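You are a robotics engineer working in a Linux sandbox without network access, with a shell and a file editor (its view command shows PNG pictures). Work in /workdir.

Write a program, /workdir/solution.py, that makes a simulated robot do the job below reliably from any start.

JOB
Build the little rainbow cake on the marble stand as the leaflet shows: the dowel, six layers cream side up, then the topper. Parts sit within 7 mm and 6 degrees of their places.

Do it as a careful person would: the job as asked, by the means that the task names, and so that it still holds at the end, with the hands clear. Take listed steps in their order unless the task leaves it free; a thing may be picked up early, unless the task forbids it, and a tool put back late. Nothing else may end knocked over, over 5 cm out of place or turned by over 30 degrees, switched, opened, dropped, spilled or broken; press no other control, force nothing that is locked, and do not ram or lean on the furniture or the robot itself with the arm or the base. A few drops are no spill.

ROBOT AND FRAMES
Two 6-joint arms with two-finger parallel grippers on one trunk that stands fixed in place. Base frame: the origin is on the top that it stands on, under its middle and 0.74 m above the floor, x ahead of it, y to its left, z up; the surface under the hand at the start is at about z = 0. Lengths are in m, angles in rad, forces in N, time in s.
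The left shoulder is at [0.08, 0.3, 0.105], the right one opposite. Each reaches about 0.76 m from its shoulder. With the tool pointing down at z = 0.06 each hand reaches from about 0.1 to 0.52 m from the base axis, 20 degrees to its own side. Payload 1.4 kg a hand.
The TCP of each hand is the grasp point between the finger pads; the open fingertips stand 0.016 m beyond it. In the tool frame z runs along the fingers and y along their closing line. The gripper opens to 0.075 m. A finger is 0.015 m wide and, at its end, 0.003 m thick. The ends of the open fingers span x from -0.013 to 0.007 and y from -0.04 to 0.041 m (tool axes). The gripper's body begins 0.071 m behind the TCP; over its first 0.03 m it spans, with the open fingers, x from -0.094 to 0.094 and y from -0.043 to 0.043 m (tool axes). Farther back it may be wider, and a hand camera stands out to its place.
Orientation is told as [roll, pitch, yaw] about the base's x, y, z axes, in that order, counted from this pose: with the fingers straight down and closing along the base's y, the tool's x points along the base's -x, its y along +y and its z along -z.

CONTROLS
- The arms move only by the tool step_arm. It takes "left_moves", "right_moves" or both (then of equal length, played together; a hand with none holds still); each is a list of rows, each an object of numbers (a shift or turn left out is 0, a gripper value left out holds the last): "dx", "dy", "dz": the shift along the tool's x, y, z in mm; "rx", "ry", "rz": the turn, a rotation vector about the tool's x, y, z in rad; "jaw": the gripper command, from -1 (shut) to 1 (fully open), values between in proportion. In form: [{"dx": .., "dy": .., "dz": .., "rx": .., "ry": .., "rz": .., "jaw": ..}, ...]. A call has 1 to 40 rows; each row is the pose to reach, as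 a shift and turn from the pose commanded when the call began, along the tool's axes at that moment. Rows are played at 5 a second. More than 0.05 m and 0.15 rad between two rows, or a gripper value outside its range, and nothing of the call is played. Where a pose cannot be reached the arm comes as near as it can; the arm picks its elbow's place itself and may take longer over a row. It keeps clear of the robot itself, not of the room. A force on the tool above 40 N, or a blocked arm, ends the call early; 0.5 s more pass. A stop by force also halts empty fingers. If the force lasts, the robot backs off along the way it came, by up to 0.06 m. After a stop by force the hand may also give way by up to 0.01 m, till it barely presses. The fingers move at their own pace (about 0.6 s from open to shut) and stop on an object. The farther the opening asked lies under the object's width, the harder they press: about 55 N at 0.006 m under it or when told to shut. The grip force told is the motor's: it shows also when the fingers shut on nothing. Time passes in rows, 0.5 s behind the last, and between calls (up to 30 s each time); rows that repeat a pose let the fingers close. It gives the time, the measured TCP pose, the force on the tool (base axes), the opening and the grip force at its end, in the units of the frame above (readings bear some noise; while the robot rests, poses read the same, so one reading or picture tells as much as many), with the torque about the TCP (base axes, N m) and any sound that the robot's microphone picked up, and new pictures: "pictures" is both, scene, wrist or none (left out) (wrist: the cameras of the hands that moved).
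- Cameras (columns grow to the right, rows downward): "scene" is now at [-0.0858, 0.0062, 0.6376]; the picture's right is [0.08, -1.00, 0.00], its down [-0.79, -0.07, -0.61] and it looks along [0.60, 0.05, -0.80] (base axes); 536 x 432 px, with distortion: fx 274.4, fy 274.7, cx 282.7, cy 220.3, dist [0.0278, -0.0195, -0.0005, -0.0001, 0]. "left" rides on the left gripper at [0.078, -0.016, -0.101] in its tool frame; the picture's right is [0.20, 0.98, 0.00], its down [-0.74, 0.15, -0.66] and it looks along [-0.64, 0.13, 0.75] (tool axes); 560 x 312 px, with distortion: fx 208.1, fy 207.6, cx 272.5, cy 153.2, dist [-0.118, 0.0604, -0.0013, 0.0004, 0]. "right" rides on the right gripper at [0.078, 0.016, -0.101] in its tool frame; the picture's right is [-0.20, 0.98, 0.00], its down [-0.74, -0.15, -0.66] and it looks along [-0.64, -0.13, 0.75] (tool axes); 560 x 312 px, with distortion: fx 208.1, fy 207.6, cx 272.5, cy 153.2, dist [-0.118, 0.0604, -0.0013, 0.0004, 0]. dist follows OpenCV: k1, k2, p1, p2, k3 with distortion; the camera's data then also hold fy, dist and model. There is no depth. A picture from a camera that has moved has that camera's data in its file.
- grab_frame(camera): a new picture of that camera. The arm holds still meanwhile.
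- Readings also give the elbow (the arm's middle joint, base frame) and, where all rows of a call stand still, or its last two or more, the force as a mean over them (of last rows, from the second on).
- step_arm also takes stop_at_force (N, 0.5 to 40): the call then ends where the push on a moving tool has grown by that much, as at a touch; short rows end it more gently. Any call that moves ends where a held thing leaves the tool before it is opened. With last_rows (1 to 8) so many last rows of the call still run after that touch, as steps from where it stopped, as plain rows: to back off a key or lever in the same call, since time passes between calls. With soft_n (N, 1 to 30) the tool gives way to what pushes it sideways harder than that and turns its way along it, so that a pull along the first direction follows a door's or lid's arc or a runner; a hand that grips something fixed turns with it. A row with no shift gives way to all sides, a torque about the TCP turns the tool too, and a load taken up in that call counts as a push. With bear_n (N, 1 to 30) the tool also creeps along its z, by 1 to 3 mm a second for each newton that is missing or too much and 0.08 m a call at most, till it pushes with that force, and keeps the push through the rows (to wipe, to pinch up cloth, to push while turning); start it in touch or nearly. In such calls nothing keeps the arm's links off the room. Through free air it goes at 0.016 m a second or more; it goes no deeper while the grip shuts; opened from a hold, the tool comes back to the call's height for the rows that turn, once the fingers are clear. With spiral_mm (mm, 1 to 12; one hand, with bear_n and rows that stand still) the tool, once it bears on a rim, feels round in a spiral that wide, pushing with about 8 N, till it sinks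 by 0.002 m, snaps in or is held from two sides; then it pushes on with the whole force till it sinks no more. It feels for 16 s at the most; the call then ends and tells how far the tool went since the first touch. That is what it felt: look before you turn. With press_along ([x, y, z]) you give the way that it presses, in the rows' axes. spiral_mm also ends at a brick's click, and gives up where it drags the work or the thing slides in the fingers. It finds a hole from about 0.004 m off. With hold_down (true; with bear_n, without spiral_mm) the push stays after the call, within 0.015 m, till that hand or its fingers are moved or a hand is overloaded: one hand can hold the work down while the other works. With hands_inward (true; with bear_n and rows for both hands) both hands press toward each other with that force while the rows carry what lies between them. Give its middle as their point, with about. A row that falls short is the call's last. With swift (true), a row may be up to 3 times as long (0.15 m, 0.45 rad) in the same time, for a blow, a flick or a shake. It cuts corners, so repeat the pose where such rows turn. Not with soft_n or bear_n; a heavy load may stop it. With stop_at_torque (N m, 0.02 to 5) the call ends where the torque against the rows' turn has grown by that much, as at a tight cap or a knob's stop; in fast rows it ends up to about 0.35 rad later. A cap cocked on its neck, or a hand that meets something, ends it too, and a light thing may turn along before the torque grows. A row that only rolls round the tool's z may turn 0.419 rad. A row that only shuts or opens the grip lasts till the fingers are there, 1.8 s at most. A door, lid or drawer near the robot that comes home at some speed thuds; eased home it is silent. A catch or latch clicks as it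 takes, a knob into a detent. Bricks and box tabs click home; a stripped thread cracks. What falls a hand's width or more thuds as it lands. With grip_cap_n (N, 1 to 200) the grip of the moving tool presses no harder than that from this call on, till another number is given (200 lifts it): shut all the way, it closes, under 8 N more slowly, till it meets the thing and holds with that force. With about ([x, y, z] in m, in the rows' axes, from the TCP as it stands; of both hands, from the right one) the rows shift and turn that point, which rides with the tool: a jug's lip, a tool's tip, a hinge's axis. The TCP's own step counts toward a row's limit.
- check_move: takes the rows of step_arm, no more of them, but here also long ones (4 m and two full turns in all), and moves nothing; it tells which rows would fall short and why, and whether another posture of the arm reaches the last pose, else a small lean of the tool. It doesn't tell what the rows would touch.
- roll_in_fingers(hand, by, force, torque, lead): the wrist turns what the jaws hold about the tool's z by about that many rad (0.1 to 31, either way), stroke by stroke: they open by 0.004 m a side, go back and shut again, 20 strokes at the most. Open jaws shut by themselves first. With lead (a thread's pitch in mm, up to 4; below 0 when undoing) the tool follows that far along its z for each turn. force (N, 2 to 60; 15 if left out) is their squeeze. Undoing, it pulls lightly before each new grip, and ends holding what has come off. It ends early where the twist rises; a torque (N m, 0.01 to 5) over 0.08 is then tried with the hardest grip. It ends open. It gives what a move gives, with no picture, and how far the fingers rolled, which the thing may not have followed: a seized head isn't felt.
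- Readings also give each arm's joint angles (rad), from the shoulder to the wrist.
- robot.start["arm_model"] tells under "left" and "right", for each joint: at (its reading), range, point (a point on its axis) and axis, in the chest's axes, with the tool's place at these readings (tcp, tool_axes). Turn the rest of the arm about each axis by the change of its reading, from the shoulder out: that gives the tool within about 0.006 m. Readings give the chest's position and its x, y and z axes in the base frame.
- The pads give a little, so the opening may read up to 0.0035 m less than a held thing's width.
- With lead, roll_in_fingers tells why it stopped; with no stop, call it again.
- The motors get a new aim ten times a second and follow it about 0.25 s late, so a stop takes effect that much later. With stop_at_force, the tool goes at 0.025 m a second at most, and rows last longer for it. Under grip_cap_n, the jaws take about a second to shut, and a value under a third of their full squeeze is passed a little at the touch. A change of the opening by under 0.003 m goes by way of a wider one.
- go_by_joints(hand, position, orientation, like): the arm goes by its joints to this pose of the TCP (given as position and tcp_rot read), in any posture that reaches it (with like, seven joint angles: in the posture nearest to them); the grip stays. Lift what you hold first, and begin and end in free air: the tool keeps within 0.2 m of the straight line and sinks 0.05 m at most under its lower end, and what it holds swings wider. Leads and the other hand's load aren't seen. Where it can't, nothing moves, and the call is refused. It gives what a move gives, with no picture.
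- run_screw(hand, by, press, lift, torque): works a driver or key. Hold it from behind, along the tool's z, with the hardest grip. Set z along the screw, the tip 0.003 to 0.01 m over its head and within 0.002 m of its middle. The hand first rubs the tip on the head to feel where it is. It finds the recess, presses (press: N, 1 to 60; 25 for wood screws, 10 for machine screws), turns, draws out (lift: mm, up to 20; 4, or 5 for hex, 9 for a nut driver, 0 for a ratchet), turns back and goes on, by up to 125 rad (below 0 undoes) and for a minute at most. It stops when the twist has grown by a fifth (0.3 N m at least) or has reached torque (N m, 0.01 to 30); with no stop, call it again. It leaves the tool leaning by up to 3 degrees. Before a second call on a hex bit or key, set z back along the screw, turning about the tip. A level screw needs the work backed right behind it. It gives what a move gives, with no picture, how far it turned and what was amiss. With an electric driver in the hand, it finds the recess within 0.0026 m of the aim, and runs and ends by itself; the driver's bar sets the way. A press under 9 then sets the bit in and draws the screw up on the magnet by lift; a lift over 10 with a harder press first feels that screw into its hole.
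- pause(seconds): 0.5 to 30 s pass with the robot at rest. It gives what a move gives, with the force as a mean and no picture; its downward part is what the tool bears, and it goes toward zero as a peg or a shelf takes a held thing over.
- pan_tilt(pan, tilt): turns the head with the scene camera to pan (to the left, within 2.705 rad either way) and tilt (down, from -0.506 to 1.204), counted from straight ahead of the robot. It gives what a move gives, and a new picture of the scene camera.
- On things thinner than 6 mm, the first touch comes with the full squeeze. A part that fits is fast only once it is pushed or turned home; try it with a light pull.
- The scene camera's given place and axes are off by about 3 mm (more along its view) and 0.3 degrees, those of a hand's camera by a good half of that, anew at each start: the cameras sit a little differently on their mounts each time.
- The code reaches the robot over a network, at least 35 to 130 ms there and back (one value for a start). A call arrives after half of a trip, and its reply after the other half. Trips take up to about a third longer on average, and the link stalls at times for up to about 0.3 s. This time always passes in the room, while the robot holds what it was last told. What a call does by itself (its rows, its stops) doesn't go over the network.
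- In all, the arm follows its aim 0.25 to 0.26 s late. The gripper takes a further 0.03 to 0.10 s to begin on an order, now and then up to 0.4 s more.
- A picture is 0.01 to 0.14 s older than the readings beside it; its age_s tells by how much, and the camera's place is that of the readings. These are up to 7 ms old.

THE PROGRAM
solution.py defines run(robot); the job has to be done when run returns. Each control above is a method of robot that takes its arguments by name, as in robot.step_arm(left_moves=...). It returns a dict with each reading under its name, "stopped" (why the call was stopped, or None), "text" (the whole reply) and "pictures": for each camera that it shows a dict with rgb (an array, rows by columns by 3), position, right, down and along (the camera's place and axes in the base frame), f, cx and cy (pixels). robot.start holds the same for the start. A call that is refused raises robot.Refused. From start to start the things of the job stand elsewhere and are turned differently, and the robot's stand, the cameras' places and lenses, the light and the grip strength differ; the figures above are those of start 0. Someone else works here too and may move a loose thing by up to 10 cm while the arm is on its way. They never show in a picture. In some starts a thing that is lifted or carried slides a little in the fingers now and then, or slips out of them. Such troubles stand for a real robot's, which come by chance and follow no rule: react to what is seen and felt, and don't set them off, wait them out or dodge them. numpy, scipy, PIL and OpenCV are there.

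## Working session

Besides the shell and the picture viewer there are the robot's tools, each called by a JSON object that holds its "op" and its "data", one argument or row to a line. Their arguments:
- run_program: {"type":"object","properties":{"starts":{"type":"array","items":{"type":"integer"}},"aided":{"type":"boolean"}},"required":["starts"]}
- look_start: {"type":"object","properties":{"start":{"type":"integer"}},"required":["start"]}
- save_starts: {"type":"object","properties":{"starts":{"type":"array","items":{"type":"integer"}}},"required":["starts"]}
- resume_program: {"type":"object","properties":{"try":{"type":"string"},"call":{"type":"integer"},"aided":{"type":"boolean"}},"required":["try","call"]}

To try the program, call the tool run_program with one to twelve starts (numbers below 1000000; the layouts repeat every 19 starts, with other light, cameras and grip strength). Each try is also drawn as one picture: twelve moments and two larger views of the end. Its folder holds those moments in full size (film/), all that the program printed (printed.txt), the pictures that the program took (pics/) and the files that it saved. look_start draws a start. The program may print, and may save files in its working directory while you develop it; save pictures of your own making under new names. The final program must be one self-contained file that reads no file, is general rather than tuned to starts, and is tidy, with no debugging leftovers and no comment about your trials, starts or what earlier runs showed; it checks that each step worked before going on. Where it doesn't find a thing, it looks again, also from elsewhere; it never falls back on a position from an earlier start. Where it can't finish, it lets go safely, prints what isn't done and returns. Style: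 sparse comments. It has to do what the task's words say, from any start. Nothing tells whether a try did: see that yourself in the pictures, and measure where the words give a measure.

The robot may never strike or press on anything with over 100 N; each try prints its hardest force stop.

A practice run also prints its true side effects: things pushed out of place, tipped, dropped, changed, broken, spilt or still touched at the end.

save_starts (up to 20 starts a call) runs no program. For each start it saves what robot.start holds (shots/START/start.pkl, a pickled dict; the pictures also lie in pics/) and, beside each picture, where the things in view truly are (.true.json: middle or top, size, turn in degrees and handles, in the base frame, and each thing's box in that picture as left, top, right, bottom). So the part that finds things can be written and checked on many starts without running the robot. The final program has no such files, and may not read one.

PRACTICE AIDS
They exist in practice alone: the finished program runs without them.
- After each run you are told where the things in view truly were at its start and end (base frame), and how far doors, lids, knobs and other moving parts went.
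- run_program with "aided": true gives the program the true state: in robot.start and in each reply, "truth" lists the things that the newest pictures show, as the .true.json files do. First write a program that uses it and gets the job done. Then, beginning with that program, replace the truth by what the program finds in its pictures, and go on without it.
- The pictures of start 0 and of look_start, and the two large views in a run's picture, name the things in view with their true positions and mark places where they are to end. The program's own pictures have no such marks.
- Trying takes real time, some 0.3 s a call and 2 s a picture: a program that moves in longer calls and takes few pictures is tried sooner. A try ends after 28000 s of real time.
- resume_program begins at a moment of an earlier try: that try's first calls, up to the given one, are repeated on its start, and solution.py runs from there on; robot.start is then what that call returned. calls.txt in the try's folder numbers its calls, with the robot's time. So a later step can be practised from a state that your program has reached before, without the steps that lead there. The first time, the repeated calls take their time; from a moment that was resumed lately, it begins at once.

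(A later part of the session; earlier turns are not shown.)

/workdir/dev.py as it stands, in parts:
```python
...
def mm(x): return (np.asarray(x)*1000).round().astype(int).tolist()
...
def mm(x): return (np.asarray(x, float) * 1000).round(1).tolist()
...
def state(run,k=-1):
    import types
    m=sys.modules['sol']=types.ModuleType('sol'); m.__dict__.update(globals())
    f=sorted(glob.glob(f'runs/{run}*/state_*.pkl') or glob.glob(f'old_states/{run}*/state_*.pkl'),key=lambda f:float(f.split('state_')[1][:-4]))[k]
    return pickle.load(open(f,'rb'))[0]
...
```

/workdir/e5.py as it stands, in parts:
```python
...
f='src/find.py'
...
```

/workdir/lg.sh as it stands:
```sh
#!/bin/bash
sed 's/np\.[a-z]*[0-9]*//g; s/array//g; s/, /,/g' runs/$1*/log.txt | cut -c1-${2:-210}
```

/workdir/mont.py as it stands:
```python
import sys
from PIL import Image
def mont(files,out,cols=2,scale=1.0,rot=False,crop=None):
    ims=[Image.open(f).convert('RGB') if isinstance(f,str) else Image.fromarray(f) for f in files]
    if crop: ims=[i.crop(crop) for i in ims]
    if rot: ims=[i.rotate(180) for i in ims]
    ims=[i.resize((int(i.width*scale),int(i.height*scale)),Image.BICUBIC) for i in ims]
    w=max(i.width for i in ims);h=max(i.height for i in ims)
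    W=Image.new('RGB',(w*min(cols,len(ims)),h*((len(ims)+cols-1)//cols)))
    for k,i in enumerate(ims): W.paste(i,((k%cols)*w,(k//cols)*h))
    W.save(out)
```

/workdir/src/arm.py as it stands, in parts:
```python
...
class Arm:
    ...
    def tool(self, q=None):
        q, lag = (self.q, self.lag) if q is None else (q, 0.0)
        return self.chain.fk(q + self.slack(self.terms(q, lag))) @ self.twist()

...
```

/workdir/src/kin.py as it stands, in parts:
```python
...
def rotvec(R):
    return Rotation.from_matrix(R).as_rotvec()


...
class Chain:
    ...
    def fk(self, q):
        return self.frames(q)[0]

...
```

{"op": "run_program", "data": {
  "starts": [39,41,42,44,46,48,50,53],
  "aided": true
}}

```text
start 39: the program ran to its end; ended at 445 s after 164 calls; force stops 0; side effects: none; picture: runs/029_start39/film.png
truly, at the start (base frame, m): marble cake stand middle [0.341, 0.07, 0.025], turned -90.0 degrees; cake dowel middle [0.451, -0.1, 0.074], turned -90.0 degrees; purple sponge layer middle [0.344, 0.318, 0.017], turned 178.0 degrees; blue sponge layer middle [0.176, -0.039, 0.015], turned -76.0 degrees; green sponge layer middle [0.23, 0.321, 0.017], turned -92.0 degrees; yellow sponge layer middle [0.278, -0.059, 0.016], turned -26.0 degrees; orange sponge layer middle [0.433, 0.261, 0.017], turned 97.0 degrees; red sponge layer middle [0.246, 0.213, 0.017], turned -152.0 degrees; rainbow topper middle [0.48, 0.018, 0.039], turned -139.0 degrees; pink sponge layer middle [0.351, -0.2, 0.016], turned -90.0 degrees; dowel rest middle [0.451, -0.13, 0.023], turned -90.0 degrees; brown sponge layer middle [0.256, -0.2, 0.016], turned -90.0 degrees; rainbow cake leaflet middle [0.616, 0.31, 0.133], turned -90.0 degrees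; grey backdrop board middle [0.341, 0.07, 0.004], turned -90.0 degrees; tea towel middle [0.285, 0.547, 0.021], its own corners [[0.403, 0.566, 0.001], [0.276, 0.62, 0.001], [0.217, 0.479, 0.001], [0.245, 0.436, 0.0]], 22% lying open
truly, at the end (base frame, m): marble cake stand middle [0.341, 0.07, 0.025], turned -90.0 degrees; cake dowel middle [0.178, 0.122, 0.013], turned -54.0 degrees; purple sponge layer middle [0.343, 0.318, 0.017], turned 178.0 degrees; blue sponge layer middle [0.176, -0.039, 0.015], turned -76.0 degrees; green sponge layer middle [0.229, 0.321, 0.017], turned -92.0 degrees; yellow sponge layer middle [0.278, -0.059, 0.016], turned -26.0 degrees; orange sponge layer middle [0.432, 0.261, 0.017], turned 97.0 degrees; red sponge layer middle [0.246, 0.213, 0.017], turned -152.0 degrees; rainbow topper middle [0.435, -0.023, 0.032], turned -32.0 degrees; tea towel middle [0.284, 0.547, 0.02], its own corners [[0.403, 0.566, 0.001], [0.276, 0.621, 0.001], [0.216, 0.479, 0.001], [0.245, 0.436, 0.0]], 22% lying open; brown sponge layer middle [0.256, -0.2, 0.016], turned -90.0 degrees; pink sponge layer middle [0.351, -0.2, 0.016], turned -90.0 degrees; rainbow cake leaflet middle [0.616, 0.31, 0.133], turned -90.0 degrees; dowel rest middle [0.452, -0.132, 0.023], turned -91.0 degrees; grey backdrop board middle [0.341, 0.07, 0.004], turned -90.0 degrees
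dowel: test drop
dowel: the left hand does not see its place
dowel: the left hand does not see its place
dowel: the left hand does not see its place
dowel: the left hand does not see its place
dowel: the left hand does not see its place
dowel: the hands' cameras disagree on where it is
dowel: the left hand does not see its place
dowel: the left hand does not see its place
dowel: the hands' cameras disagree on where it is
dowel: the hands' cameras disagree on where it is
dowel: the left hand does not see its place
Not put in place: dowel, purple, blue, green, yellow, orange, red, topper

start 41: the program ran to its end; ended at 384 s after 144 calls; force stops 0; side effects: cake dowel is still touched; picture: runs/029_start41/film.png
truly, at the start (base frame, m): marble cake stand middle [0.196, -0.01, 0.025], turned -20.0 degrees; cake dowel middle [0.401, -0.2, 0.074], turned -90.0 degrees; purple sponge layer middle [0.389, 0.221, 0.017], turned -112.0 degrees; blue sponge layer middle [0.403, -0.067, 0.016], turned 15.0 degrees; green sponge layer middle [0.418, 0.07, 0.016], turned -112.0 degrees; yellow sponge layer middle [0.573, -0.099, 0.008], turned -93.0 degrees; orange sponge layer middle [0.218, 0.138, 0.017], turned 16.0 degrees; red sponge layer middle [0.206, 0.268, 0.017], turned 89.0 degrees; rainbow topper middle [0.309, -0.182, 0.039], turned -56.0 degrees; dowel rest middle [0.401, -0.23, 0.023], turned -90.0 degrees; pink sponge layer middle [0.301, -0.3, 0.016], turned -90.0 degrees; rainbow cake leaflet middle [0.576, 0.188, 0.133], turned -89.0 degrees; brown sponge layer middle [0.206, -0.3, 0.016], turned -90.0 degrees; tea towel middle [0.235, 0.447, 0.021], its own corners [[0.353, 0.466, 0.001], [0.226, 0.52, 0.001], [0.168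, 0.38, 0.001], [0.195, 0.336, 0.0]], 22% lying open; grey backdrop board middle [0.291, -0.03, 0.004], turned -90.0 degrees
truly, at the end (base frame, m): marble cake stand middle [0.196, -0.01, 0.025], turned -20.0 degrees; cake dowel middle [0.176, -0.054, 0.158], turned -37.0 degrees; purple sponge layer middle [0.389, 0.221, 0.017], turned -112.0 degrees; blue sponge layer middle [0.403, -0.067, 0.016], turned 15.0 degrees; green sponge layer middle [0.418, 0.07, 0.016], turned -112.0 degrees; yellow sponge layer middle [0.573, -0.099, 0.008], turned -93.0 degrees; orange sponge layer middle [0.218, 0.138, 0.017], turned 16.0 degrees; red sponge layer middle [0.206, 0.268, 0.017], turned 89.0 degrees; rainbow topper middle [0.298, -0.195, 0.031], turned -50.0 degrees; grey backdrop board middle [0.291, -0.03, 0.004], turned -90.0 degrees; tea towel middle [0.235, 0.447, 0.021], its own corners [[0.353, 0.466, 0.001], [0.226, 0.52, 0.001], [0.168, 0.38, 0.001], [0.195, 0.336, 0.0]], 22% lying open; brown sponge layer middle [0.206, -0.3, 0.016], turned -90.0 degrees; dowel rest middle [0.401, -0.23, 0.023], turned -90.0 degrees; pink sponge layer middle [0.301, -0.3, 0.016], turned -90.0 degrees; rainbow cake leaflet middle [0.576, 0.188, 0.133], turned -89.0 degrees
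dowel: test drop
dowel: the right hand does not see its place
dowel: the right hand does not see its place
dowel: the hands' cameras disagree on where it is
dowel: the right hand does not see its place
dowel: the right hand does not see its place
dowel: the hands' cameras disagree on where it is
dowel: the right hand does not see its place
dowel: the hands' cameras disagree on where it is
dowel: the right hand does not see its place
dowel: the right hand does not see its place
dowel: the hands' cameras disagree on where it is
a pose is out of reach
a pose is out of reach
a pose is out of reach
Not put in place: dowel, purple, blue, green, yellow, orange, red, topper

start 42: the program ran to its end; ended at 417 s after 176 calls; force stops 0; side effects: cake dowel is still touched; picture: runs/029_start42/film.png
truly, at the start (base frame, m): marble cake stand middle [0.361, -0.033, 0.025], turned -105.0 degrees; cake dowel middle [0.451, -0.2, 0.074], turned -90.0 degrees; purple sponge layer middle [0.432, 0.207, 0.017], turned -88.0 degrees; blue sponge layer middle [0.196, -0.053, 0.016], turned 61.0 degrees; green sponge layer middle [0.245, 0.106, 0.017], turned -14.0 degrees; yellow sponge layer middle [0.191, -0.222, 0.016], turned -99.0 degrees; orange sponge layer middle [0.245, 0.232, 0.017], turned 65.0 degrees; red sponge layer middle [0.448, 0.129, 0.017], turned 17.0 degrees; rainbow topper middle [0.529, -0.177, 0.023], turned 176.0 degrees; pink sponge layer middle [0.351, -0.3, 0.016], turned -90.0 degrees; dowel rest middle [0.451, -0.23, 0.023], turned -90.0 degrees; brown sponge layer middle [0.256, -0.3, 0.016], turned -90.0 degrees; tea towel middle [0.285, 0.447, 0.021], its own corners [[0.403, 0.466, 0.001], [0.276, 0.52, 0.001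], [0.217, 0.379, 0.001], [0.245, 0.336, 0.0]], 22% lying open; rainbow cake leaflet middle [0.623, 0.192, 0.133], turned -89.0 degrees; grey backdrop board middle [0.341, -0.03, 0.004], turned -90.0 degrees
truly, at the end (base frame, m): marble cake stand middle [0.361, -0.033, 0.025], turned -105.0 degrees; cake dowel middle [0.321, -0.065, 0.082], turned -60.0 degrees; purple sponge layer middle [0.432, 0.207, 0.017], turned -88.0 degrees; blue sponge layer middle [0.196, -0.053, 0.016], turned 61.0 degrees; green sponge layer middle [0.245, 0.106, 0.017], turned -14.0 degrees; yellow sponge layer middle [0.191, -0.222, 0.016], turned -99.0 degrees; orange sponge layer middle [0.245, 0.232, 0.017], turned 65.0 degrees; red sponge layer middle [0.448, 0.129, 0.017], turned 17.0 degrees; rainbow topper middle [0.529, -0.177, 0.023], turned 176.0 degrees; grey backdrop board middle [0.341, -0.03, 0.004], turned -90.0 degrees; dowel rest middle [0.451, -0.23, 0.023], turned -90.0 degrees; rainbow cake leaflet middle [0.623, 0.192, 0.133], turned -89.0 degrees; pink sponge layer middle [0.351, -0.3, 0.016], turned -90.0 degrees; brown sponge layer middle [0.256, -0.3, 0.016], turned -90.0 degrees; tea towel middle [0.283, 0.446, 0.021], its own corners [[0.403, 0.466, 0.001], [0.276, 0.52, 0.001], [0.217, 0.379, 0.001], [0.245, 0.336, 0.0]], 22% lying open
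dowel: test drop
dowel: the hands' cameras disagree on where it is
dowel: the hands' cameras disagree on where it is
dowel: the hands' cameras disagree on where it is
dowel: the right hand does not see its place
dowel: the hands' cameras disagree on where it is
dowel: the hands' cameras disagree on where it is
dowel: the right hand does not see its place
dowel: the right hand does not see its place
dowel: the right hand does not see its place
dowel: it will not go in
dowel: the right hand does not see its place
a pose is out of reach
a pose is out of reach
a pose is out of reach
Not put in place: dowel, purple, blue, green, yellow, orange, red, topper

start 44: the program ran to its end; ended at 1391 s after 310 calls; force stops 0; side effects: none; picture: runs/029_start44/film.png
truly, at the start (base frame, m): marble cake stand middle [0.263, 0.092, 0.025], turned -32.0 degrees; cake dowel middle [0.451, -0.1, 0.074], turned -90.0 degrees; purple sponge layer middle [0.463, 0.303, 0.017], turned -75.0 degrees; blue sponge layer middle [0.378, -0.115, 0.016], turned -16.0 degrees; green sponge layer middle [0.342, 0.246, 0.017], turned 106.0 degrees; yellow sponge layer middle [0.195, -0.084, 0.016], turned -122.0 degrees; orange sponge layer middle [0.51, 0.026, 0.014], turned 170.0 degrees; red sponge layer middle [0.246, 0.341, 0.017], turned 106.0 degrees; rainbow topper middle [0.523, -0.092, 0.023], turned -91.0 degrees; pink sponge layer middle [0.351, -0.2, 0.016], turned -90.0 degrees; dowel rest middle [0.451, -0.13, 0.023], turned -90.0 degrees; brown sponge layer middle [0.256, -0.2, 0.016], turned -90.0 degrees; rainbow cake leaflet middle [0.616, 0.31, 0.133], turned -90.0 degrees; grey backdrop board middle [0.341, 0.07, 0.004], turned -90.0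 degrees; tea towel middle [0.285, 0.547, 0.021], its own corners [[0.403, 0.566, 0.001], [0.276, 0.62, 0.001], [0.217, 0.479, 0.001], [0.245, 0.436, 0.0]], 22% lying open
truly, at the end (base frame, m): marble cake stand middle [0.263, 0.092, 0.025], turned -32.0 degrees; cake dowel middle [0.262, 0.091, 0.078], turned 42.0 degrees; purple sponge layer middle [0.263, 0.092, 0.05], turned -111.0 degrees; blue sponge layer middle [0.263, 0.091, 0.066], turned 20.0 degrees; green sponge layer middle [0.262, 0.091, 0.082], turned 81.0 degrees; yellow sponge layer middle [0.262, 0.09, 0.098], turned -139.0 degrees; orange sponge layer middle [0.347, 0.256, 0.017], turned -63.0 degrees; red sponge layer middle [0.246, 0.341, 0.017], turned 106.0 degrees; rainbow topper middle [0.523, -0.092, 0.023], turned -91.0 degrees; tea towel middle [0.283, 0.546, 0.02], its own corners [[0.403, 0.566, 0.001], [0.276, 0.62, 0.001], [0.216, 0.479, 0.001], [0.245, 0.436, 0.0]], 22% lying open; brown sponge layer middle [0.256, -0.2, 0.016], turned -90.0 degrees; pink sponge layer middle [0.351, -0.2, 0.016], turned -90.0 degrees; rainbow cake leaflet middle [0.616, 0.31, 0.133], turned -90.0 degrees; dowel rest middle [0.451, -0.13, 0.023], turned -90.0 degrees; grey backdrop board middle [0.341, 0.07, 0.004], turned -90.0 degrees
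dowel: test drop
dowel: stopped in row 21 (right hand): the held thing left the tool; the commanded pose is now the measured one
green: test drop
orange: test drop
Not put in place: orange, red, topper

start 46: the program ran to its end; ended at 619 s after 125 calls; force stops 0; side effects: none; picture: runs/029_start46/film.png
truly, at the start (base frame, m): marble cake stand middle [0.395, -0.053, 0.025], turned 173.0 degrees; cake dowel middle [0.451, -0.205, 0.074], turned -89.0 degrees; purple sponge layer middle [0.364, 0.126, 0.017], turned 31.0 degrees; blue sponge layer middle [0.613, -0.24, 0.008], turned -142.0 degrees; green sponge layer middle [0.418, 0.262, 0.017], turned -83.0 degrees; yellow sponge layer middle [0.443, -0.354, 0.016], turned 54.0 degrees; orange sponge layer middle [0.212, 0.173, 0.017], turned 153.0 degrees; red sponge layer middle [0.182, -0.033, 0.016], turned 171.0 degrees; rainbow topper middle [0.313, -0.211, 0.039], turned -53.0 degrees; pink sponge layer middle [0.352, -0.306, 0.016], turned -89.0 degrees; dowel rest middle [0.451, -0.235, 0.023], turned -89.0 degrees; brown sponge layer middle [0.257, -0.308, 0.016], turned -89.0 degrees; tea towel middle [0.285, 0.447, 0.021], its own corners [[0.403, 0.466, 0.001], [0.276, 0.52, 0.001], [0.217, 0.379, 0.001], [0.244, 0.337, 0.0]], 22% lying open; rainbow cake leaflet middle [0.624, 0.236, 0.133], turned -90.0 degrees; grey backdrop board middle [0.338, -0.036, 0.004], turned -89.0 degrees
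truly, at the end (base frame, m): marble cake stand middle [0.395, -0.053, 0.025], turned 173.0 degrees; cake dowel middle [0.52, -0.113, 0.005], turned -1.0 degrees; purple sponge layer middle [0.364, 0.126, 0.017], turned 31.0 degrees; blue sponge layer middle [0.613, -0.24, 0.008], turned -142.0 degrees; green sponge layer middle [0.418, 0.262, 0.017], turned -83.0 degrees; yellow sponge layer middle [0.443, -0.354, 0.016], turned 54.0 degrees; orange sponge layer middle [0.212, 0.173, 0.017], turned 153.0 degrees; red sponge layer middle [0.182, -0.033, 0.016], turned 171.0 degrees; rainbow topper middle [0.313, -0.211, 0.039], turned -53.0 degrees; tea towel middle [0.284, 0.446, 0.021], its own corners [[0.403, 0.466, 0.001], [0.276, 0.52, 0.001], [0.216, 0.379, 0.001], [0.244, 0.337, 0.0]], 22% lying open; brown sponge layer middle [0.257, -0.308, 0.016], turned -89.0 degrees; pink sponge layer middle [0.352, -0.306, 0.016], turned -89.0 degrees; dowel rest middle [0.451, -0.236, 0.023], turned -89.0 degrees; rainbow cake leaflet middle [0.624, 0.236, 0.133], turned -90.0 degrees; grey backdrop board middle [0.338, -0.036, 0.004], turned -89.0 degrees
dowel: test drop
dowel: its ends are not to be seen
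dowel: there is no way to grasp it
dowel: there is no way to grasp it
dowel: there is no way to grasp it
dowel: there is no way to grasp it
dowel: there is no way to grasp it
dowel: there is no way to grasp it
dowel: there is no way to grasp it
dowel: there is no way to grasp it
dowel: there is no way to grasp it
dowel: there is no way to grasp it
Not put in place: dowel, purple, blue, green, yellow, orange, red, topper

start 48: the program ran to its end; ended at 943 s after 398 calls; force stops 0; side effects: none; picture: runs/029_start48/film.png
truly, at the start (base frame, m): marble cake stand middle [0.187, -0.119, 0.025], turned -1.0 degrees; cake dowel middle [0.451, -0.15, 0.074], turned -90.0 degrees; purple sponge layer middle [0.225, 0.287, 0.017], turned -164.0 degrees; blue sponge layer middle [0.323, -0.126, 0.016], turned 89.0 degrees; green sponge layer middle [0.444, 0.172, 0.017], turned -32.0 degrees; yellow sponge layer middle [0.466, 0.004, 0.016], turned 91.0 degrees; orange sponge layer middle [0.206, 0.071, 0.016], turned -71.0 degrees; red sponge layer middle [0.351, 0.034, 0.016], turned 103.0 degrees; rainbow topper middle [0.516, -0.129, 0.023], turned -151.0 degrees; pink sponge layer middle [0.351, -0.25, 0.016], turned -90.0 degrees; dowel rest middle [0.451, -0.18, 0.023], turned -90.0 degrees; brown sponge layer middle [0.256, -0.25, 0.016], turned -90.0 degrees; rainbow cake leaflet middle [0.628, 0.247, 0.133], turned -89.0 degrees; tea towel middle [0.285, 0.497, 0.021], its own corners [[0.403, 0.516, 0.001], [0.276, 0.57, 0.001], [0.217, 0.429, 0.001], [0.245, 0.386, 0.0]], 22% lying open; grey backdrop board middle [0.341, 0.02, 0.004], turned -90.0 degrees
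truly, at the end (base frame, m): marble cake stand middle [0.187, -0.119, 0.025], turned 0.0 degrees; cake dowel middle [0.187, -0.119, 0.078], turned 169.0 degrees; purple sponge layer middle [0.187, -0.119, 0.05], turned 106.0 degrees; blue sponge layer middle [0.187, -0.119, 0.066], turned 108.0 degrees; green sponge layer middle [0.186, -0.12, 0.082], turned -89.0 degrees; yellow sponge layer middle [0.186, -0.12, 0.098], turned 56.0 degrees; orange sponge layer middle [0.186, -0.119, 0.114], turned -74.0 degrees; red sponge layer middle [0.187, -0.12, 0.13], turned 70.0 degrees; rainbow topper middle [0.516, -0.129, 0.023], turned -151.0 degrees; dowel rest middle [0.451, -0.18, 0.023], turned -90.0 degrees; tea towel middle [0.285, 0.497, 0.021], its own corners [[0.403, 0.516, 0.001], [0.276, 0.57, 0.001], [0.217, 0.429, 0.001], [0.245, 0.386, 0.0]], 22% lying open; pink sponge layer middle [0.351, -0.25, 0.016], turned -90.0 degrees; grey backdrop board middle [0.341, 0.02, 0.004], turned -90.0 degrees; brown sponge layer middle [0.256, -0.25, 0.016], turned -90.0 degrees; rainbow cake leaflet middle [0.628, 0.247, 0.133], turned -89.0 degrees
dowel: test drop
dowel: its ends are not to be seen
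dowel: it will not go in
dowel: the fingers do not get round it
purple: test drop
yellow: test drop
topper: it is not between the fingers
topper: it is not between the fingers
topper: it is not between the fingers
topper: it is not between the fingers
topper: it is not between the fingers
topper: it is not between the fingers
topper: it is not between the fingers
topper: it is not between the fingers
.py", line 2094, in run
    Baker(robot).build()
    ~~~~~~~~~~~~~~~~~~^^
  File "solution.py", line 2071, in build
    while ready and self.placed < len(self.parts) and self.add(self.parts[self.placed]):
                                                      ~~~~~~~~^^^^^^^^^^^^^^^^^^^^^^^^^
  File "solution.py", line 2054, in add
    trouble_hook(self)
    ~~~~~~~~~~~~^^^^^^
  File "solution.py", line 2156, in trouble_hook
    if _TROUBLES[0] >= _MAXT: raise RuntimeError('too many troubles')
                              ^^^^^^^^^^^^^^^^^^^^^^^^^^^^^^^^^^^^^^^
RuntimeError: too many troubles

start 50: the program ran to its end; ended at 228 s after 84 calls; force stops 0; side effects: none; picture: runs/029_start50/film.png
truly, at the start (base frame, m): marble cake stand middle [0.369, -0.033, 0.025], turned 170.0 degrees; cake dowel middle [0.401, -0.2, 0.074], turned -90.0 degrees; purple sponge layer middle [0.169, 0.108, 0.017], turned 4.0 degrees; blue sponge layer middle [0.278, -0.172, 0.016], turned 37.0 degrees; green sponge layer middle [0.415, 0.125, 0.017], turned 67.0 degrees; yellow sponge layer middle [0.144, -0.061, 0.016], turned 173.0 degrees; orange sponge layer middle [0.311, 0.233, 0.017], turned 67.0 degrees; red sponge layer middle [0.189, 0.202, 0.017], turned 84.0 degrees; rainbow topper middle [0.486, -0.2, 0.023], turned 34.0 degrees;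 dowel rest middle [0.401, -0.23, 0.023], turned -90.0 degrees; pink sponge layer middle [0.301, -0.3, 0.016], turned -90.0 degrees; rainbow cake leaflet middle [0.577, 0.233, 0.133], turned -92.0 degrees; brown sponge layer middle [0.206, -0.3, 0.016], turned -90.0 degrees; tea towel middle [0.235, 0.447, 0.021], its own corners [[0.353, 0.466, 0.001], [0.226, 0.52, 0.001], [0.168, 0.379, 0.001], [0.195, 0.336, 0.0]], 22% lying open; grey backdrop board middle [0.291, -0.03, 0.004], turned -90.0 degrees
truly, at the end (base frame, m): marble cake stand middle [0.369, -0.033, 0.026], turned 170.0 degrees; cake dowel middle [0.218, 0.011, 0.014], turned -31.0 degrees; purple sponge layer middle [0.169, 0.108, 0.017], turned 3.0 degrees; blue sponge layer middle [0.278, -0.172, 0.016], turned 37.0 degrees; green sponge layer middle [0.416, 0.125, 0.017], turned 67.0 degrees; yellow sponge layer middle [0.144, -0.061, 0.017], turned 172.0 degrees; orange sponge layer middle [0.312, 0.233, 0.017], turned 67.0 degrees; red sponge layer middle [0.19, 0.202, 0.017], turned 84.0 degrees; rainbow topper middle [0.486, -0.2, 0.023], turned 34.0 degrees; tea towel middle [0.235, 0.446, 0.021], its own corners [[0.353, 0.466, 0.001], [0.226, 0.52, 0.001], [0.167, 0.379, 0.001], [0.195, 0.336, 0.0]], 22% lying open; pink sponge layer middle [0.301, -0.3, 0.016], turned -90.0 degrees; brown sponge layer middle [0.206, -0.3, 0.016], turned -90.0 degrees; dowel rest middle [0.401, -0.23, 0.023], turned -90.0 degrees; rainbow cake leaflet middle [0.577, 0.233, 0.133], turned -92.0 degrees; grey backdrop board middle [0.291, -0.03, 0.005], turned -90.0 degrees
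dowel: test drop
dowel: its ends are not to be seen
dowel: its place is out of reach
dowel: its place is out of reach
dowel: its place is out of reach
dowel: its place is out of reach
dowel: its place is out of reach
dowel: its place is out of reach
dowel: its place is out of reach
dowel: its place is out of reach
dowel: its place is out of reach
dowel: its place is out of reach
Not put in place: dowel, purple, blue, green, yellow, orange, red, topper

start 53: the program ran to its end; ended at 796 s after 333 calls; force stops 0; side effects: none; picture: runs/029_start53/film.png
truly, at the start (base frame, m): marble cake stand middle [0.406, -0.059, 0.025], turned 102.0 degrees; cake dowel middle [0.451, -0.2, 0.074], turned -90.0 degrees; purple sponge layer middle [0.281, 0.23, 0.017], turned -40.0 degrees; blue sponge layer middle [0.176, -0.116, 0.015], turned -160.0 degrees; green sponge layer middle [0.416, 0.24, 0.017], turned -90.0 degrees; yellow sponge layer middle [0.195, 0.008, 0.016], turned 166.0 degrees; orange sponge layer middle [0.25, 0.09, 0.017], turned -176.0 degrees; red sponge layer middle [0.353, 0.136, 0.017], turned -78.0 degrees; rainbow topper middle [0.452, -0.313, 0.031], turned 68.0 degrees; pink sponge layer middle [0.351, -0.3, 0.016], turned -90.0 degrees; dowel rest middle [0.451, -0.23, 0.023], turned -90.0 degrees; brown sponge layer middle [0.256, -0.3, 0.016], turned -90.0 degrees; tea towel middle [0.285, 0.447, 0.021], its own corners [[0.403, 0.466, 0.001], [0.276, 0.52, 0.001], [0.218, 0.379, 0.001], [0.245, 0.336, 0.0]], 22% lying open; rainbow cake leaflet middle [0.627, 0.21, 0.133], turned -91.0 degrees; grey backdrop board middle [0.341, -0.03, 0.004], turned -90.0 degrees
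truly, at the end (base frame, m): marble cake stand middle [0.406, -0.059, 0.025], turned 102.0 degrees; purple sponge layer middle [0.405, -0.058, 0.05], turned -118.0 degrees; blue sponge layer middle [0.405, -0.059, 0.066], turned -129.0 degrees; green sponge layer middle [0.404, -0.059, 0.082], turned -121.0 degrees; yellow sponge layer middle [0.404, -0.06, 0.098], turned 136.0 degrees; orange sponge layer middle [0.403, -0.059, 0.114], turned 178.0 degrees; red sponge layer middle [0.402, -0.059, 0.13], turned -95.0 degrees; rainbow topper middle [0.402, -0.06, 0.148], turned -152.0 degrees; tea towel middle [0.283, 0.446, 0.021], its own corners [[0.403, 0.466, 0.001], [0.276, 0.52, 0.001], [0.216, 0.379, 0.001], [0.245, 0.336, 0.0]], 22% lying open; brown sponge layer middle [0.256, -0.3, 0.016], turned -90.0 degrees; pink sponge layer middle [0.351, -0.3, 0.016], turned -90.0 degrees; dowel rest middle [0.45, -0.225, 0.023], turned -91.0 degrees; rainbow cake leaflet middle [0.627, 0.21, 0.133], turned -91.0 degrees; grey backdrop board middle [0.341, -0.03, 0.004], turned -90.0 degrees
dowel: test drop
dowel: the left hand does not see its place
dowel: the left hand does not see its place
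dowel: the fingers do not get round it
purple: test drop
blue: test drop
topper: it is not between the fingers
The cake is built.
```

```bash
cd /workdir && ./lg.sh 029_start48 230 | grep -n "choose topper" | head -2; ./lg.sh 029_start48 230 | awk '/choose topper/{f=1} f' | head -34; cat pv.py dev.py
```

```text
318:[323 721s] choose topper right 2.85 lean 0.47 width [75.0,5.6] q [ 0.0951  0.8807  1.0364  0.9972  0.7344 -0.1731]
321:[325 726s] choose topper right -0.09 lean 0.79 width [75.0,5.6] q [0.0689 0.6506 1.4058 0.6623 0.8682 0.0855]
[323 721s] choose topper right 2.85 lean 0.47 width [75.0,5.6] q [ 0.0951  0.8807  1.0364  0.9972  0.7344 -0.1731]
[325 726s]    guesses [(211,[347.3,-601.6,719.3]),(211,[347.3,-601.6,719.3]),(147,[532.1,-446.5,719.3])]
[325 726s] spot [0.0,0.0,-0.0] ([494.7,-130.9,9.4],[479.0,-497.5,723.2],(0.77)) was [505.2,-104.3,5.9] ('TRUE',[516,-129,23],44,-151.0)
[325 726s] choose topper right -0.09 lean 0.79 width [75.0,5.6] q [0.0689 0.6506 1.4058 0.6623 0.8682 0.0855]
[327 735s]       topper 140 [0.0,-0.0,-0.0] 0.75
[327 735s]    pin -0.7 0.0 -5.0 4.0
[327 735s] at grasp ([4.5,11.6,-8.3],[481.6,-514.8,709.3],(0.75)) ('TRUE',[516,-129,23],44,-151.0)
[327 735s] TROUBLE topper it is not between the fingers ('TRUE',[516,-129,23],44,-151.0)
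[327 735s] CHECKPOINT
[334 749s] stock ([347.5,20.0,4.0],(0.46)) [606.3,255.0,134.5] ([190.0,-115.0,42.0],(0.79))
[334 749s] topper guess ([506.1,-103.9,5.5],213)
[334 749s] search topper ([505.8,-103.8,5.8],[347.3,-601.6,719.3]) ('TRUE',[516,-129,23],44,-151.0)
[334 749s] choose topper right 3.94 lean 0.47 width [75.0,5.6] q [ 0.0959  0.8836  1.0315  0.9984  0.7346 -0.1719]
[336 759s]    guesses [(207,[347.3,-601.6,719.3]),(207,[347.3,-601.6,719.3]),(134,[120.6,-684.1,719.3])]
[336 759s] spot [0.0,0.0,-0.0] ([496.4,-130.2,8.7],[467.4,-505.1,725.5],(0.78)) was [505.8,-103.8,5.8] ('TRUE',[516,-129,23],44,-151.0)
[336 759s] choose topper right 0.92 lean 0.79 width [75.0,5.6] q [0.0677 0.6427 1.427  0.6306 0.8652 0.0953]
[338 769s]       topper 146 [0.0,-0.0,-0.0] 0.77
[338 769s]    pin -1.8 0.01 -5.0 4.5
[338 769s] at grasp ([6.1,13.6,-9.5],[470.9,-527.7,706.9],(0.77)) ('TRUE',[516,-129,23],44,-151.0)
[338 769s] TROUBLE topper it is not between the fingers ('TRUE',[516,-129,23],44,-151.0)
[338 769s] CHECKPOINT
[344 778s] stock ([347.5,20.0,4.0],(0.46)) [606.3,255.0,134.5] ([190.0,-115.0,42.0],(0.79))
[344 778s] topper guess ([506.1,-103.9,5.5],213)
[344 778s] search topper ([505.8,-103.8,5.8],[347.3,-601.6,719.3]) ('TRUE',[516,-129,23],44,-151.0)
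[344 778s] choose topper right 5.44 lean 0.47 width [75.0,5.6] q [ 0.0959  0.8836  1.0315  0.9984  0.7346 -0.1719]
[346 788s]    guesses [(218,[347.3,-601.6,719.3]),(218,[347.3,-601.6,719.3]),(147,[532.1,-446.5,719.3])]
[346 788s] spot [0.0,0.0,0.0] ([495.4,-132.1,10.1],[472.2,-503.7,723.4],(0.75)) was [505.8,-103.8,5.8] ('TRUE',[516,-129,23],44,-151.0)
[346 788s] choose topper right 2.33 lean 0.79 width [75.0,5.6] q [0.0634 0.6446 1.4178 0.6481 0.8599 0.0843]
[348 798s]       topper 136 [0.0,0.0,-0.0] 0.74
[348 798s]    pin -1.5 -0.01 -4.5 5.5
[348 798s] at grasp ([4.3,11.6,-8.2],[473.9,-515.3,714.1],(0.74)) ('TRUE',[516,-129,23],44,-151.0)
[348 798s] TROUBLE topper it is not between the fingers ('TRUE',[516,-129,23],44,-151.0)
[348 798s] CHECKPOINT
[354 807s] stock ([347.5,20.0,4.0],(0.46)) [606.3,255.0,134.5] ([190.0,-115.0,42.0],(0.79))
from dev import *
run=sys.argv[1]; R=load(run); ims=[]
for n in sys.argv[2:]:
    r=R[int(n)][2]; p=list(r['pictures'].values())[0]['rgb']; im=np.ascontiguousarray(p[::-1,::-1] if p.shape[1]==560 else p)
    cv2.putText(im,n,(5,18),0,.6,(255,255,0),2); ims.append(im)
mont(ims,'v/a.png',2 if len(ims)<5 else 3,1.3 if len(ims)<5 else 0.95)
import os; os.environ["OMP_NUM_THREADS"]=os.environ["OPENBLAS_NUM_THREADS"]="1"; import cv2; cv2.setNumThreads(1)
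import pickle,glob,json,sys,time,os
from mont import mont
for f in ['kin','solid','cam']+[x for x in ['render','find','topper','arm','room','parts','plan','job'] if os.path.exists(f'src/{x}.py')]: exec(compile(open(f'src/{f}.py').read(),f'src/{f}.py','exec'))
np.set_printoptions(precision=4,suppress=True,linewidth=200)
def crop(v,p,r=0.05,size=300,img=None):
    uv=v.project(np.array(p)); k=r*v.f[0]/np.linalg.norm(v.T[:3,3]-p); s=size/(2*k)
    M=np.array([[-s,0,size/2+s*uv[0]],[0,-s,size/2+s*uv[1]]]) if v.w==560 else np.array([[s,0,size/2-s*uv[0]],[0,s,size/2-s*uv[1]]])
    return cv2.warpAffine(np.clip(v.rgb if img is None else img,0,255).astype(np.uint8),M,(size,size),flags=cv2.INTER_CUBIC)
def shot(s):
    d=pickle.load(open(f'shots/{s}/start.pkl','rb')); T={}
    for c in ['scene','left','right']:
        for t in json.load(open(f'shots/{s}/pics/000_{c}.true.json'))['things']: T[t['name']]=t
    return d,T
def mm(x): return (np.asarray(x)*1000).round().astype(int).tolist()
def load(run):
    out=[]
    with open(glob.glob(f'runs/{run}*/rec.pkl')[0] if not os.path.exists(f'runs/{run}') else f'runs/{run}/rec.pkl','rb') as f:
        while True:
            try: n,k,r=pickle.load(f)
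            except EOFError: return out
            for p in (r.get('pictures') or {}).values(): p['rgb']=cv2.imdecode(p['rgb'],1)
            out.append((n,k,r))
class Replay:
    """Feeds recorded replies back, in order."""
    class Refused(Exception): pass
    class End(BaseException): pass
    def __init__(s,run,upto=10**9):
        s.R=load(run); s.start=s.R[0][2]; s.n=0; s.truth={t['name']:t for t in s.start.get('truth') or []}; s.upto=upto; s.t=0
        globals()['_REC']=s
    def __getattr__(s,name):
        def call(**k):
            if s.n+1>=len(s.R) or s.n>=s.upto or s.R[s.n+1][0]!=name: raise s.End(f'{s.n} {name}')
            s.n+=1; r=s.R[s.n][2]; s.t=r.get('t',s.t)
            for t in r.get('truth') or []: s.truth[t['name']]=t
            if 'refused' in r: raise s.Refused(r['refused'])
            return r
        return call
def log(*a): print('[%d]'%_REC.n,*a)
def truth(part):
    t = _REC.truth.get({'dowel': 'cake dowel', 'topper': 'rainbow topper'}.get(part.name, part.name + ' sponge layer'))
    return ('TRUE', [round(x * 1000) for x in t['centre']], t.get('tilt'), t.get('yaw')) if t else ''
def mm(x): return (np.asarray(x, float) * 1000).round(1).tolist()
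def outline(v,shape,T,r=0.07,size=380,at=None,col=(255,0,0)):
    p=apply(T,shape.hull).mean(0) if at is None else at
    im=crop(v,p,r,size); uv=v.project(p); s=size/(2*r*v.f[0]/np.linalg.norm(v.T[:3,3]-p))*(-1 if v.w==560 else 1)
    g=np.stack(np.meshgrid(np.arange(size),np.arange(size)),-1); C=inv(T)@v.T
    d,n,k=shape.cast(C[:3,3],v.rays((g-size/2)/s+uv).reshape(-1,3)@C[:3,:3].T)
    m=(k>=0).reshape(size,size).astype(np.uint8); e=(m-cv2.erode(m,np.ones((3,3))))>0
    e&=((g.sum(-1)//4)%2==0); im[e]=col
    return im
class _REC: n=0; truth={}
COL=np.array([[235,235,235],[190,190,190],[120,80,40],[120,40,160],[30,70,200],[30,150,50],[230,210,20],[240,130,20],[210,30,30]],np.uint8)
def drawing(v,shape,T,r=0.05,size=200):
    p=apply(T,shape.middle)
    im=crop(v,p,r,size); uv=v.project(p); s=size/(2*r*v.f[0]/np.linalg.norm(v.T[:3,3]-p))*(-1 if v.w==560 else 1)
    g=np.stack(np.meshgrid(np.arange(size),np.arange(size)),-1); C=inv(T)@v.T
    d,n,k=shape.cast(C[:3,3],v.rays((g-size/2)/s+uv).reshape(-1,3)@C[:3,:3].T); k=k.reshape(size,size)
    b=im.copy(); b[k>=0]=COL[k[k>=0]]
    return np.hstack([im,b])
def checkpoint(b): pass
def trouble_hook(b): pass
def state(run,k=-1):
    import types
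    m=sys.modules['sol']=types.ModuleType('sol'); m.__dict__.update(globals())
    f=sorted(glob.glob(f'runs/{run}*/state_*.pkl') or glob.glob(f'old_states/{run}*/state_*.pkl'),key=lambda f:float(f.split('state_')[1][:-4]))[k]
    return pickle.load(open(f,'rb'))[0]
def views_of(run,k=0,st=None):
    b=state(st or run,k); R=load(run); out={}
    for n,(name,kw,r) in enumerate(R):
        if 'left_position' in r:
            for a in b.arms: a.aim=None; a.read(r)
        if name=='grab_frame':
            a=b.arms[kw['camera']=='right']; out[n]=a.view(r['pictures'][a.side])
    return b,out
def scenes(runs=None):
    """(label, picture, truth by name) of all overlook pictures in runs."""
    import os
    cache=pickle.load(open('scenes.pkl','rb')) if os.path.exists('scenes.pkl') else {}
    for d in sorted(glob.glob('runs/*/rec.pkl')):
        run=d.split('/')[1]
        if run in cache: continue
        T={}; cache[run]=[]
        try: R=load(run)
        except Exception: continue
        for n,(name,k,r) in enumerate(R):
            for t in r.get('truth') or []: T[t['name']]=t
            if name=='pan_tilt': cache[run].append((f'{run}:{n}',r['pictures']['scene'],dict(T)))
        pickle.dump(cache,open('scenes.pkl','wb'))
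    return [x for run,v in cache.items() for x in v if runs is None or any(r in run for r in runs)]
```

```bash
cd /workdir && python3 pv.py 029_start48 325 327 && python3 - <<'EOF'
from dev import *
import glob
fs=sorted(glob.glob('runs/029_start48/state_*.pkl'),key=lambda f:float(f.split('state_')[1][:-4]))
for k in range(0,14,1):
    b=state('029_start48',k)
    a=b.arms[1]; q=np.array([0.0689,0.6506,1.4058,0.6623,0.8682,0.0855])
    print(fs[k][-14:],b.placed,mm(a.tool(q)[:3,3]),np.round(rotvec(a.tool(q)[:3,:3]@a.chain.fk(q)[:3,:3].T),3),len(b.calibration.sightings),{n:mm(b.calibration.x[m]) for n,m in b.marks.items() if n in('pink','brown','mouth')})
print(b.arms[1].errors.reshape(5,6)); print(mm(b.arms[1].mount[:3,3]-b.arms[1].told_mount[:3,3]))
EOF
```

```text
state_50.5.pkl 0 [518.3, -158.5, 57.3] [ 0.027  0.015 -0.006] 7 {'mouth': [187.5, -112.5, 42.0], 'brown': [258.3, -248.0, 20.9], 'pink': [352.7, -248.5, 20.4]}
state_71.0.pkl 0 [518.3, -158.5, 57.3] [ 0.027  0.015 -0.006] 7 {'mouth': [187.5, -112.5, 42.0], 'brown': [258.3, -248.0, 20.9], 'pink': [352.7, -248.5, 20.4]}
tate_233.7.pkl 0 [516.7, -160.3, 56.2] [ 0.026  0.027 -0.014] 9 {'mouth': [187.5, -112.5, 42.0], 'brown': [255.6, -249.3, 20.8], 'pink': [350.1, -250.0, 20.3]}
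tate_289.1.pkl 0 [516.7, -160.3, 56.2] [ 0.026  0.027 -0.014] 9 {'mouth': [187.5, -112.5, 42.0], 'brown': [255.6, -249.3, 20.8], 'pink': [350.1, -250.0, 20.3]}
tate_378.8.pkl 1 [516.9, -160.6, 56.2] [ 0.025  0.026 -0.015] 11 {'mouth': [184.1, -113.1, 137.7], 'brown': [255.5, -249.4, 20.8], 'pink': [349.9, -250.3, 20.3]}
tate_404.9.pkl 1 [517.1, -161.2, 56.1] [ 0.025  0.026 -0.017] 12 {'mouth': [184.1, -113.1, 137.7], 'brown': [255.6, -249.6, 20.8], 'pink': [350.0, -250.6, 20.3]}
tate_462.3.pkl 2 [516.9, -161.8, 56.2] [ 0.024  0.027 -0.018] 15 {'mouth': [187.3, -112.8, 137.7], 'brown': [255.2, -249.6, 20.8], 'pink': [349.6, -250.6, 20.4]}
tate_514.3.pkl 3 [517.3, -159.4, 55.2] [ 0.024  0.027 -0.015] 18 {'mouth': [188.0, -116.4, 137.7], 'brown': [255.8, -248.8, 20.7], 'pink': [350.2, -249.9, 20.3]}
tate_558.7.pkl 4 [517.9, -161.5, 55.1] [ 0.022  0.025 -0.019] 21 {'mouth': [188.9, -117.0, 138.0], 'brown': [255.7, -249.6, 20.8], 'pink': [350.3, -250.9, 20.3]}
tate_578.1.pkl 4 [518.0, -161.9, 54.8] [ 0.021  0.026 -0.019] 22 {'mouth': [189.1, -117.0, 138.2], 'brown': [255.7, -249.7, 20.8], 'pink': [350.3, -251.1, 20.2]}
tate_633.8.pkl 5 [518.2, -161.6, 54.8] [ 0.021  0.026 -0.019] 25 {'mouth': [189.2, -116.7, 138.4], 'brown': [256.0, -249.6, 20.8], 'pink': [350.6, -251.0, 20.2]}
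tate_674.2.pkl 6 [518.7, -163.2, 54.7] [ 0.02   0.027 -0.023] 28 {'mouth': [189.8, -117.1, 138.5], 'brown': [256.1, -250.1, 20.8], 'pink': [350.6, -251.8, 20.2]}
tate_720.8.pkl 7 [518.9, -163.6, 54.7] [ 0.02   0.027 -0.023] 31 {'mouth': [189.8, -116.9, 138.6], 'brown': [256.3, -250.3, 20.8], 'pink': [350.9, -252.0, 20.1]}
tate_735.4.pkl 7 [518.9, -163.6, 54.7] [ 0.02   0.027 -0.023] 31 {'mouth': [189.8, -116.9, 138.6], 'brown': [256.3, -250.3, 20.8], 'pink': [350.9, -252.0, 20.1]}
[[-0.0213  0.0018 -0.0027  0.015  -0.0256  0.0148]
 [-0.0015 -0.0063  0.0051 -0.0036 -0.0014  0.0021]
 [ 0.      0.0017 -0.0033 -0.0007 -0.0018 -0.    ]
 [-0.004  -0.0017 -0.0006 -0.0031 -0.0032 -0.0037]
 [ 0.0009  0.0005  0.0001  0.0065  0.0004 -0.0003]]
[-2.7, -0.0, 0.7]
```

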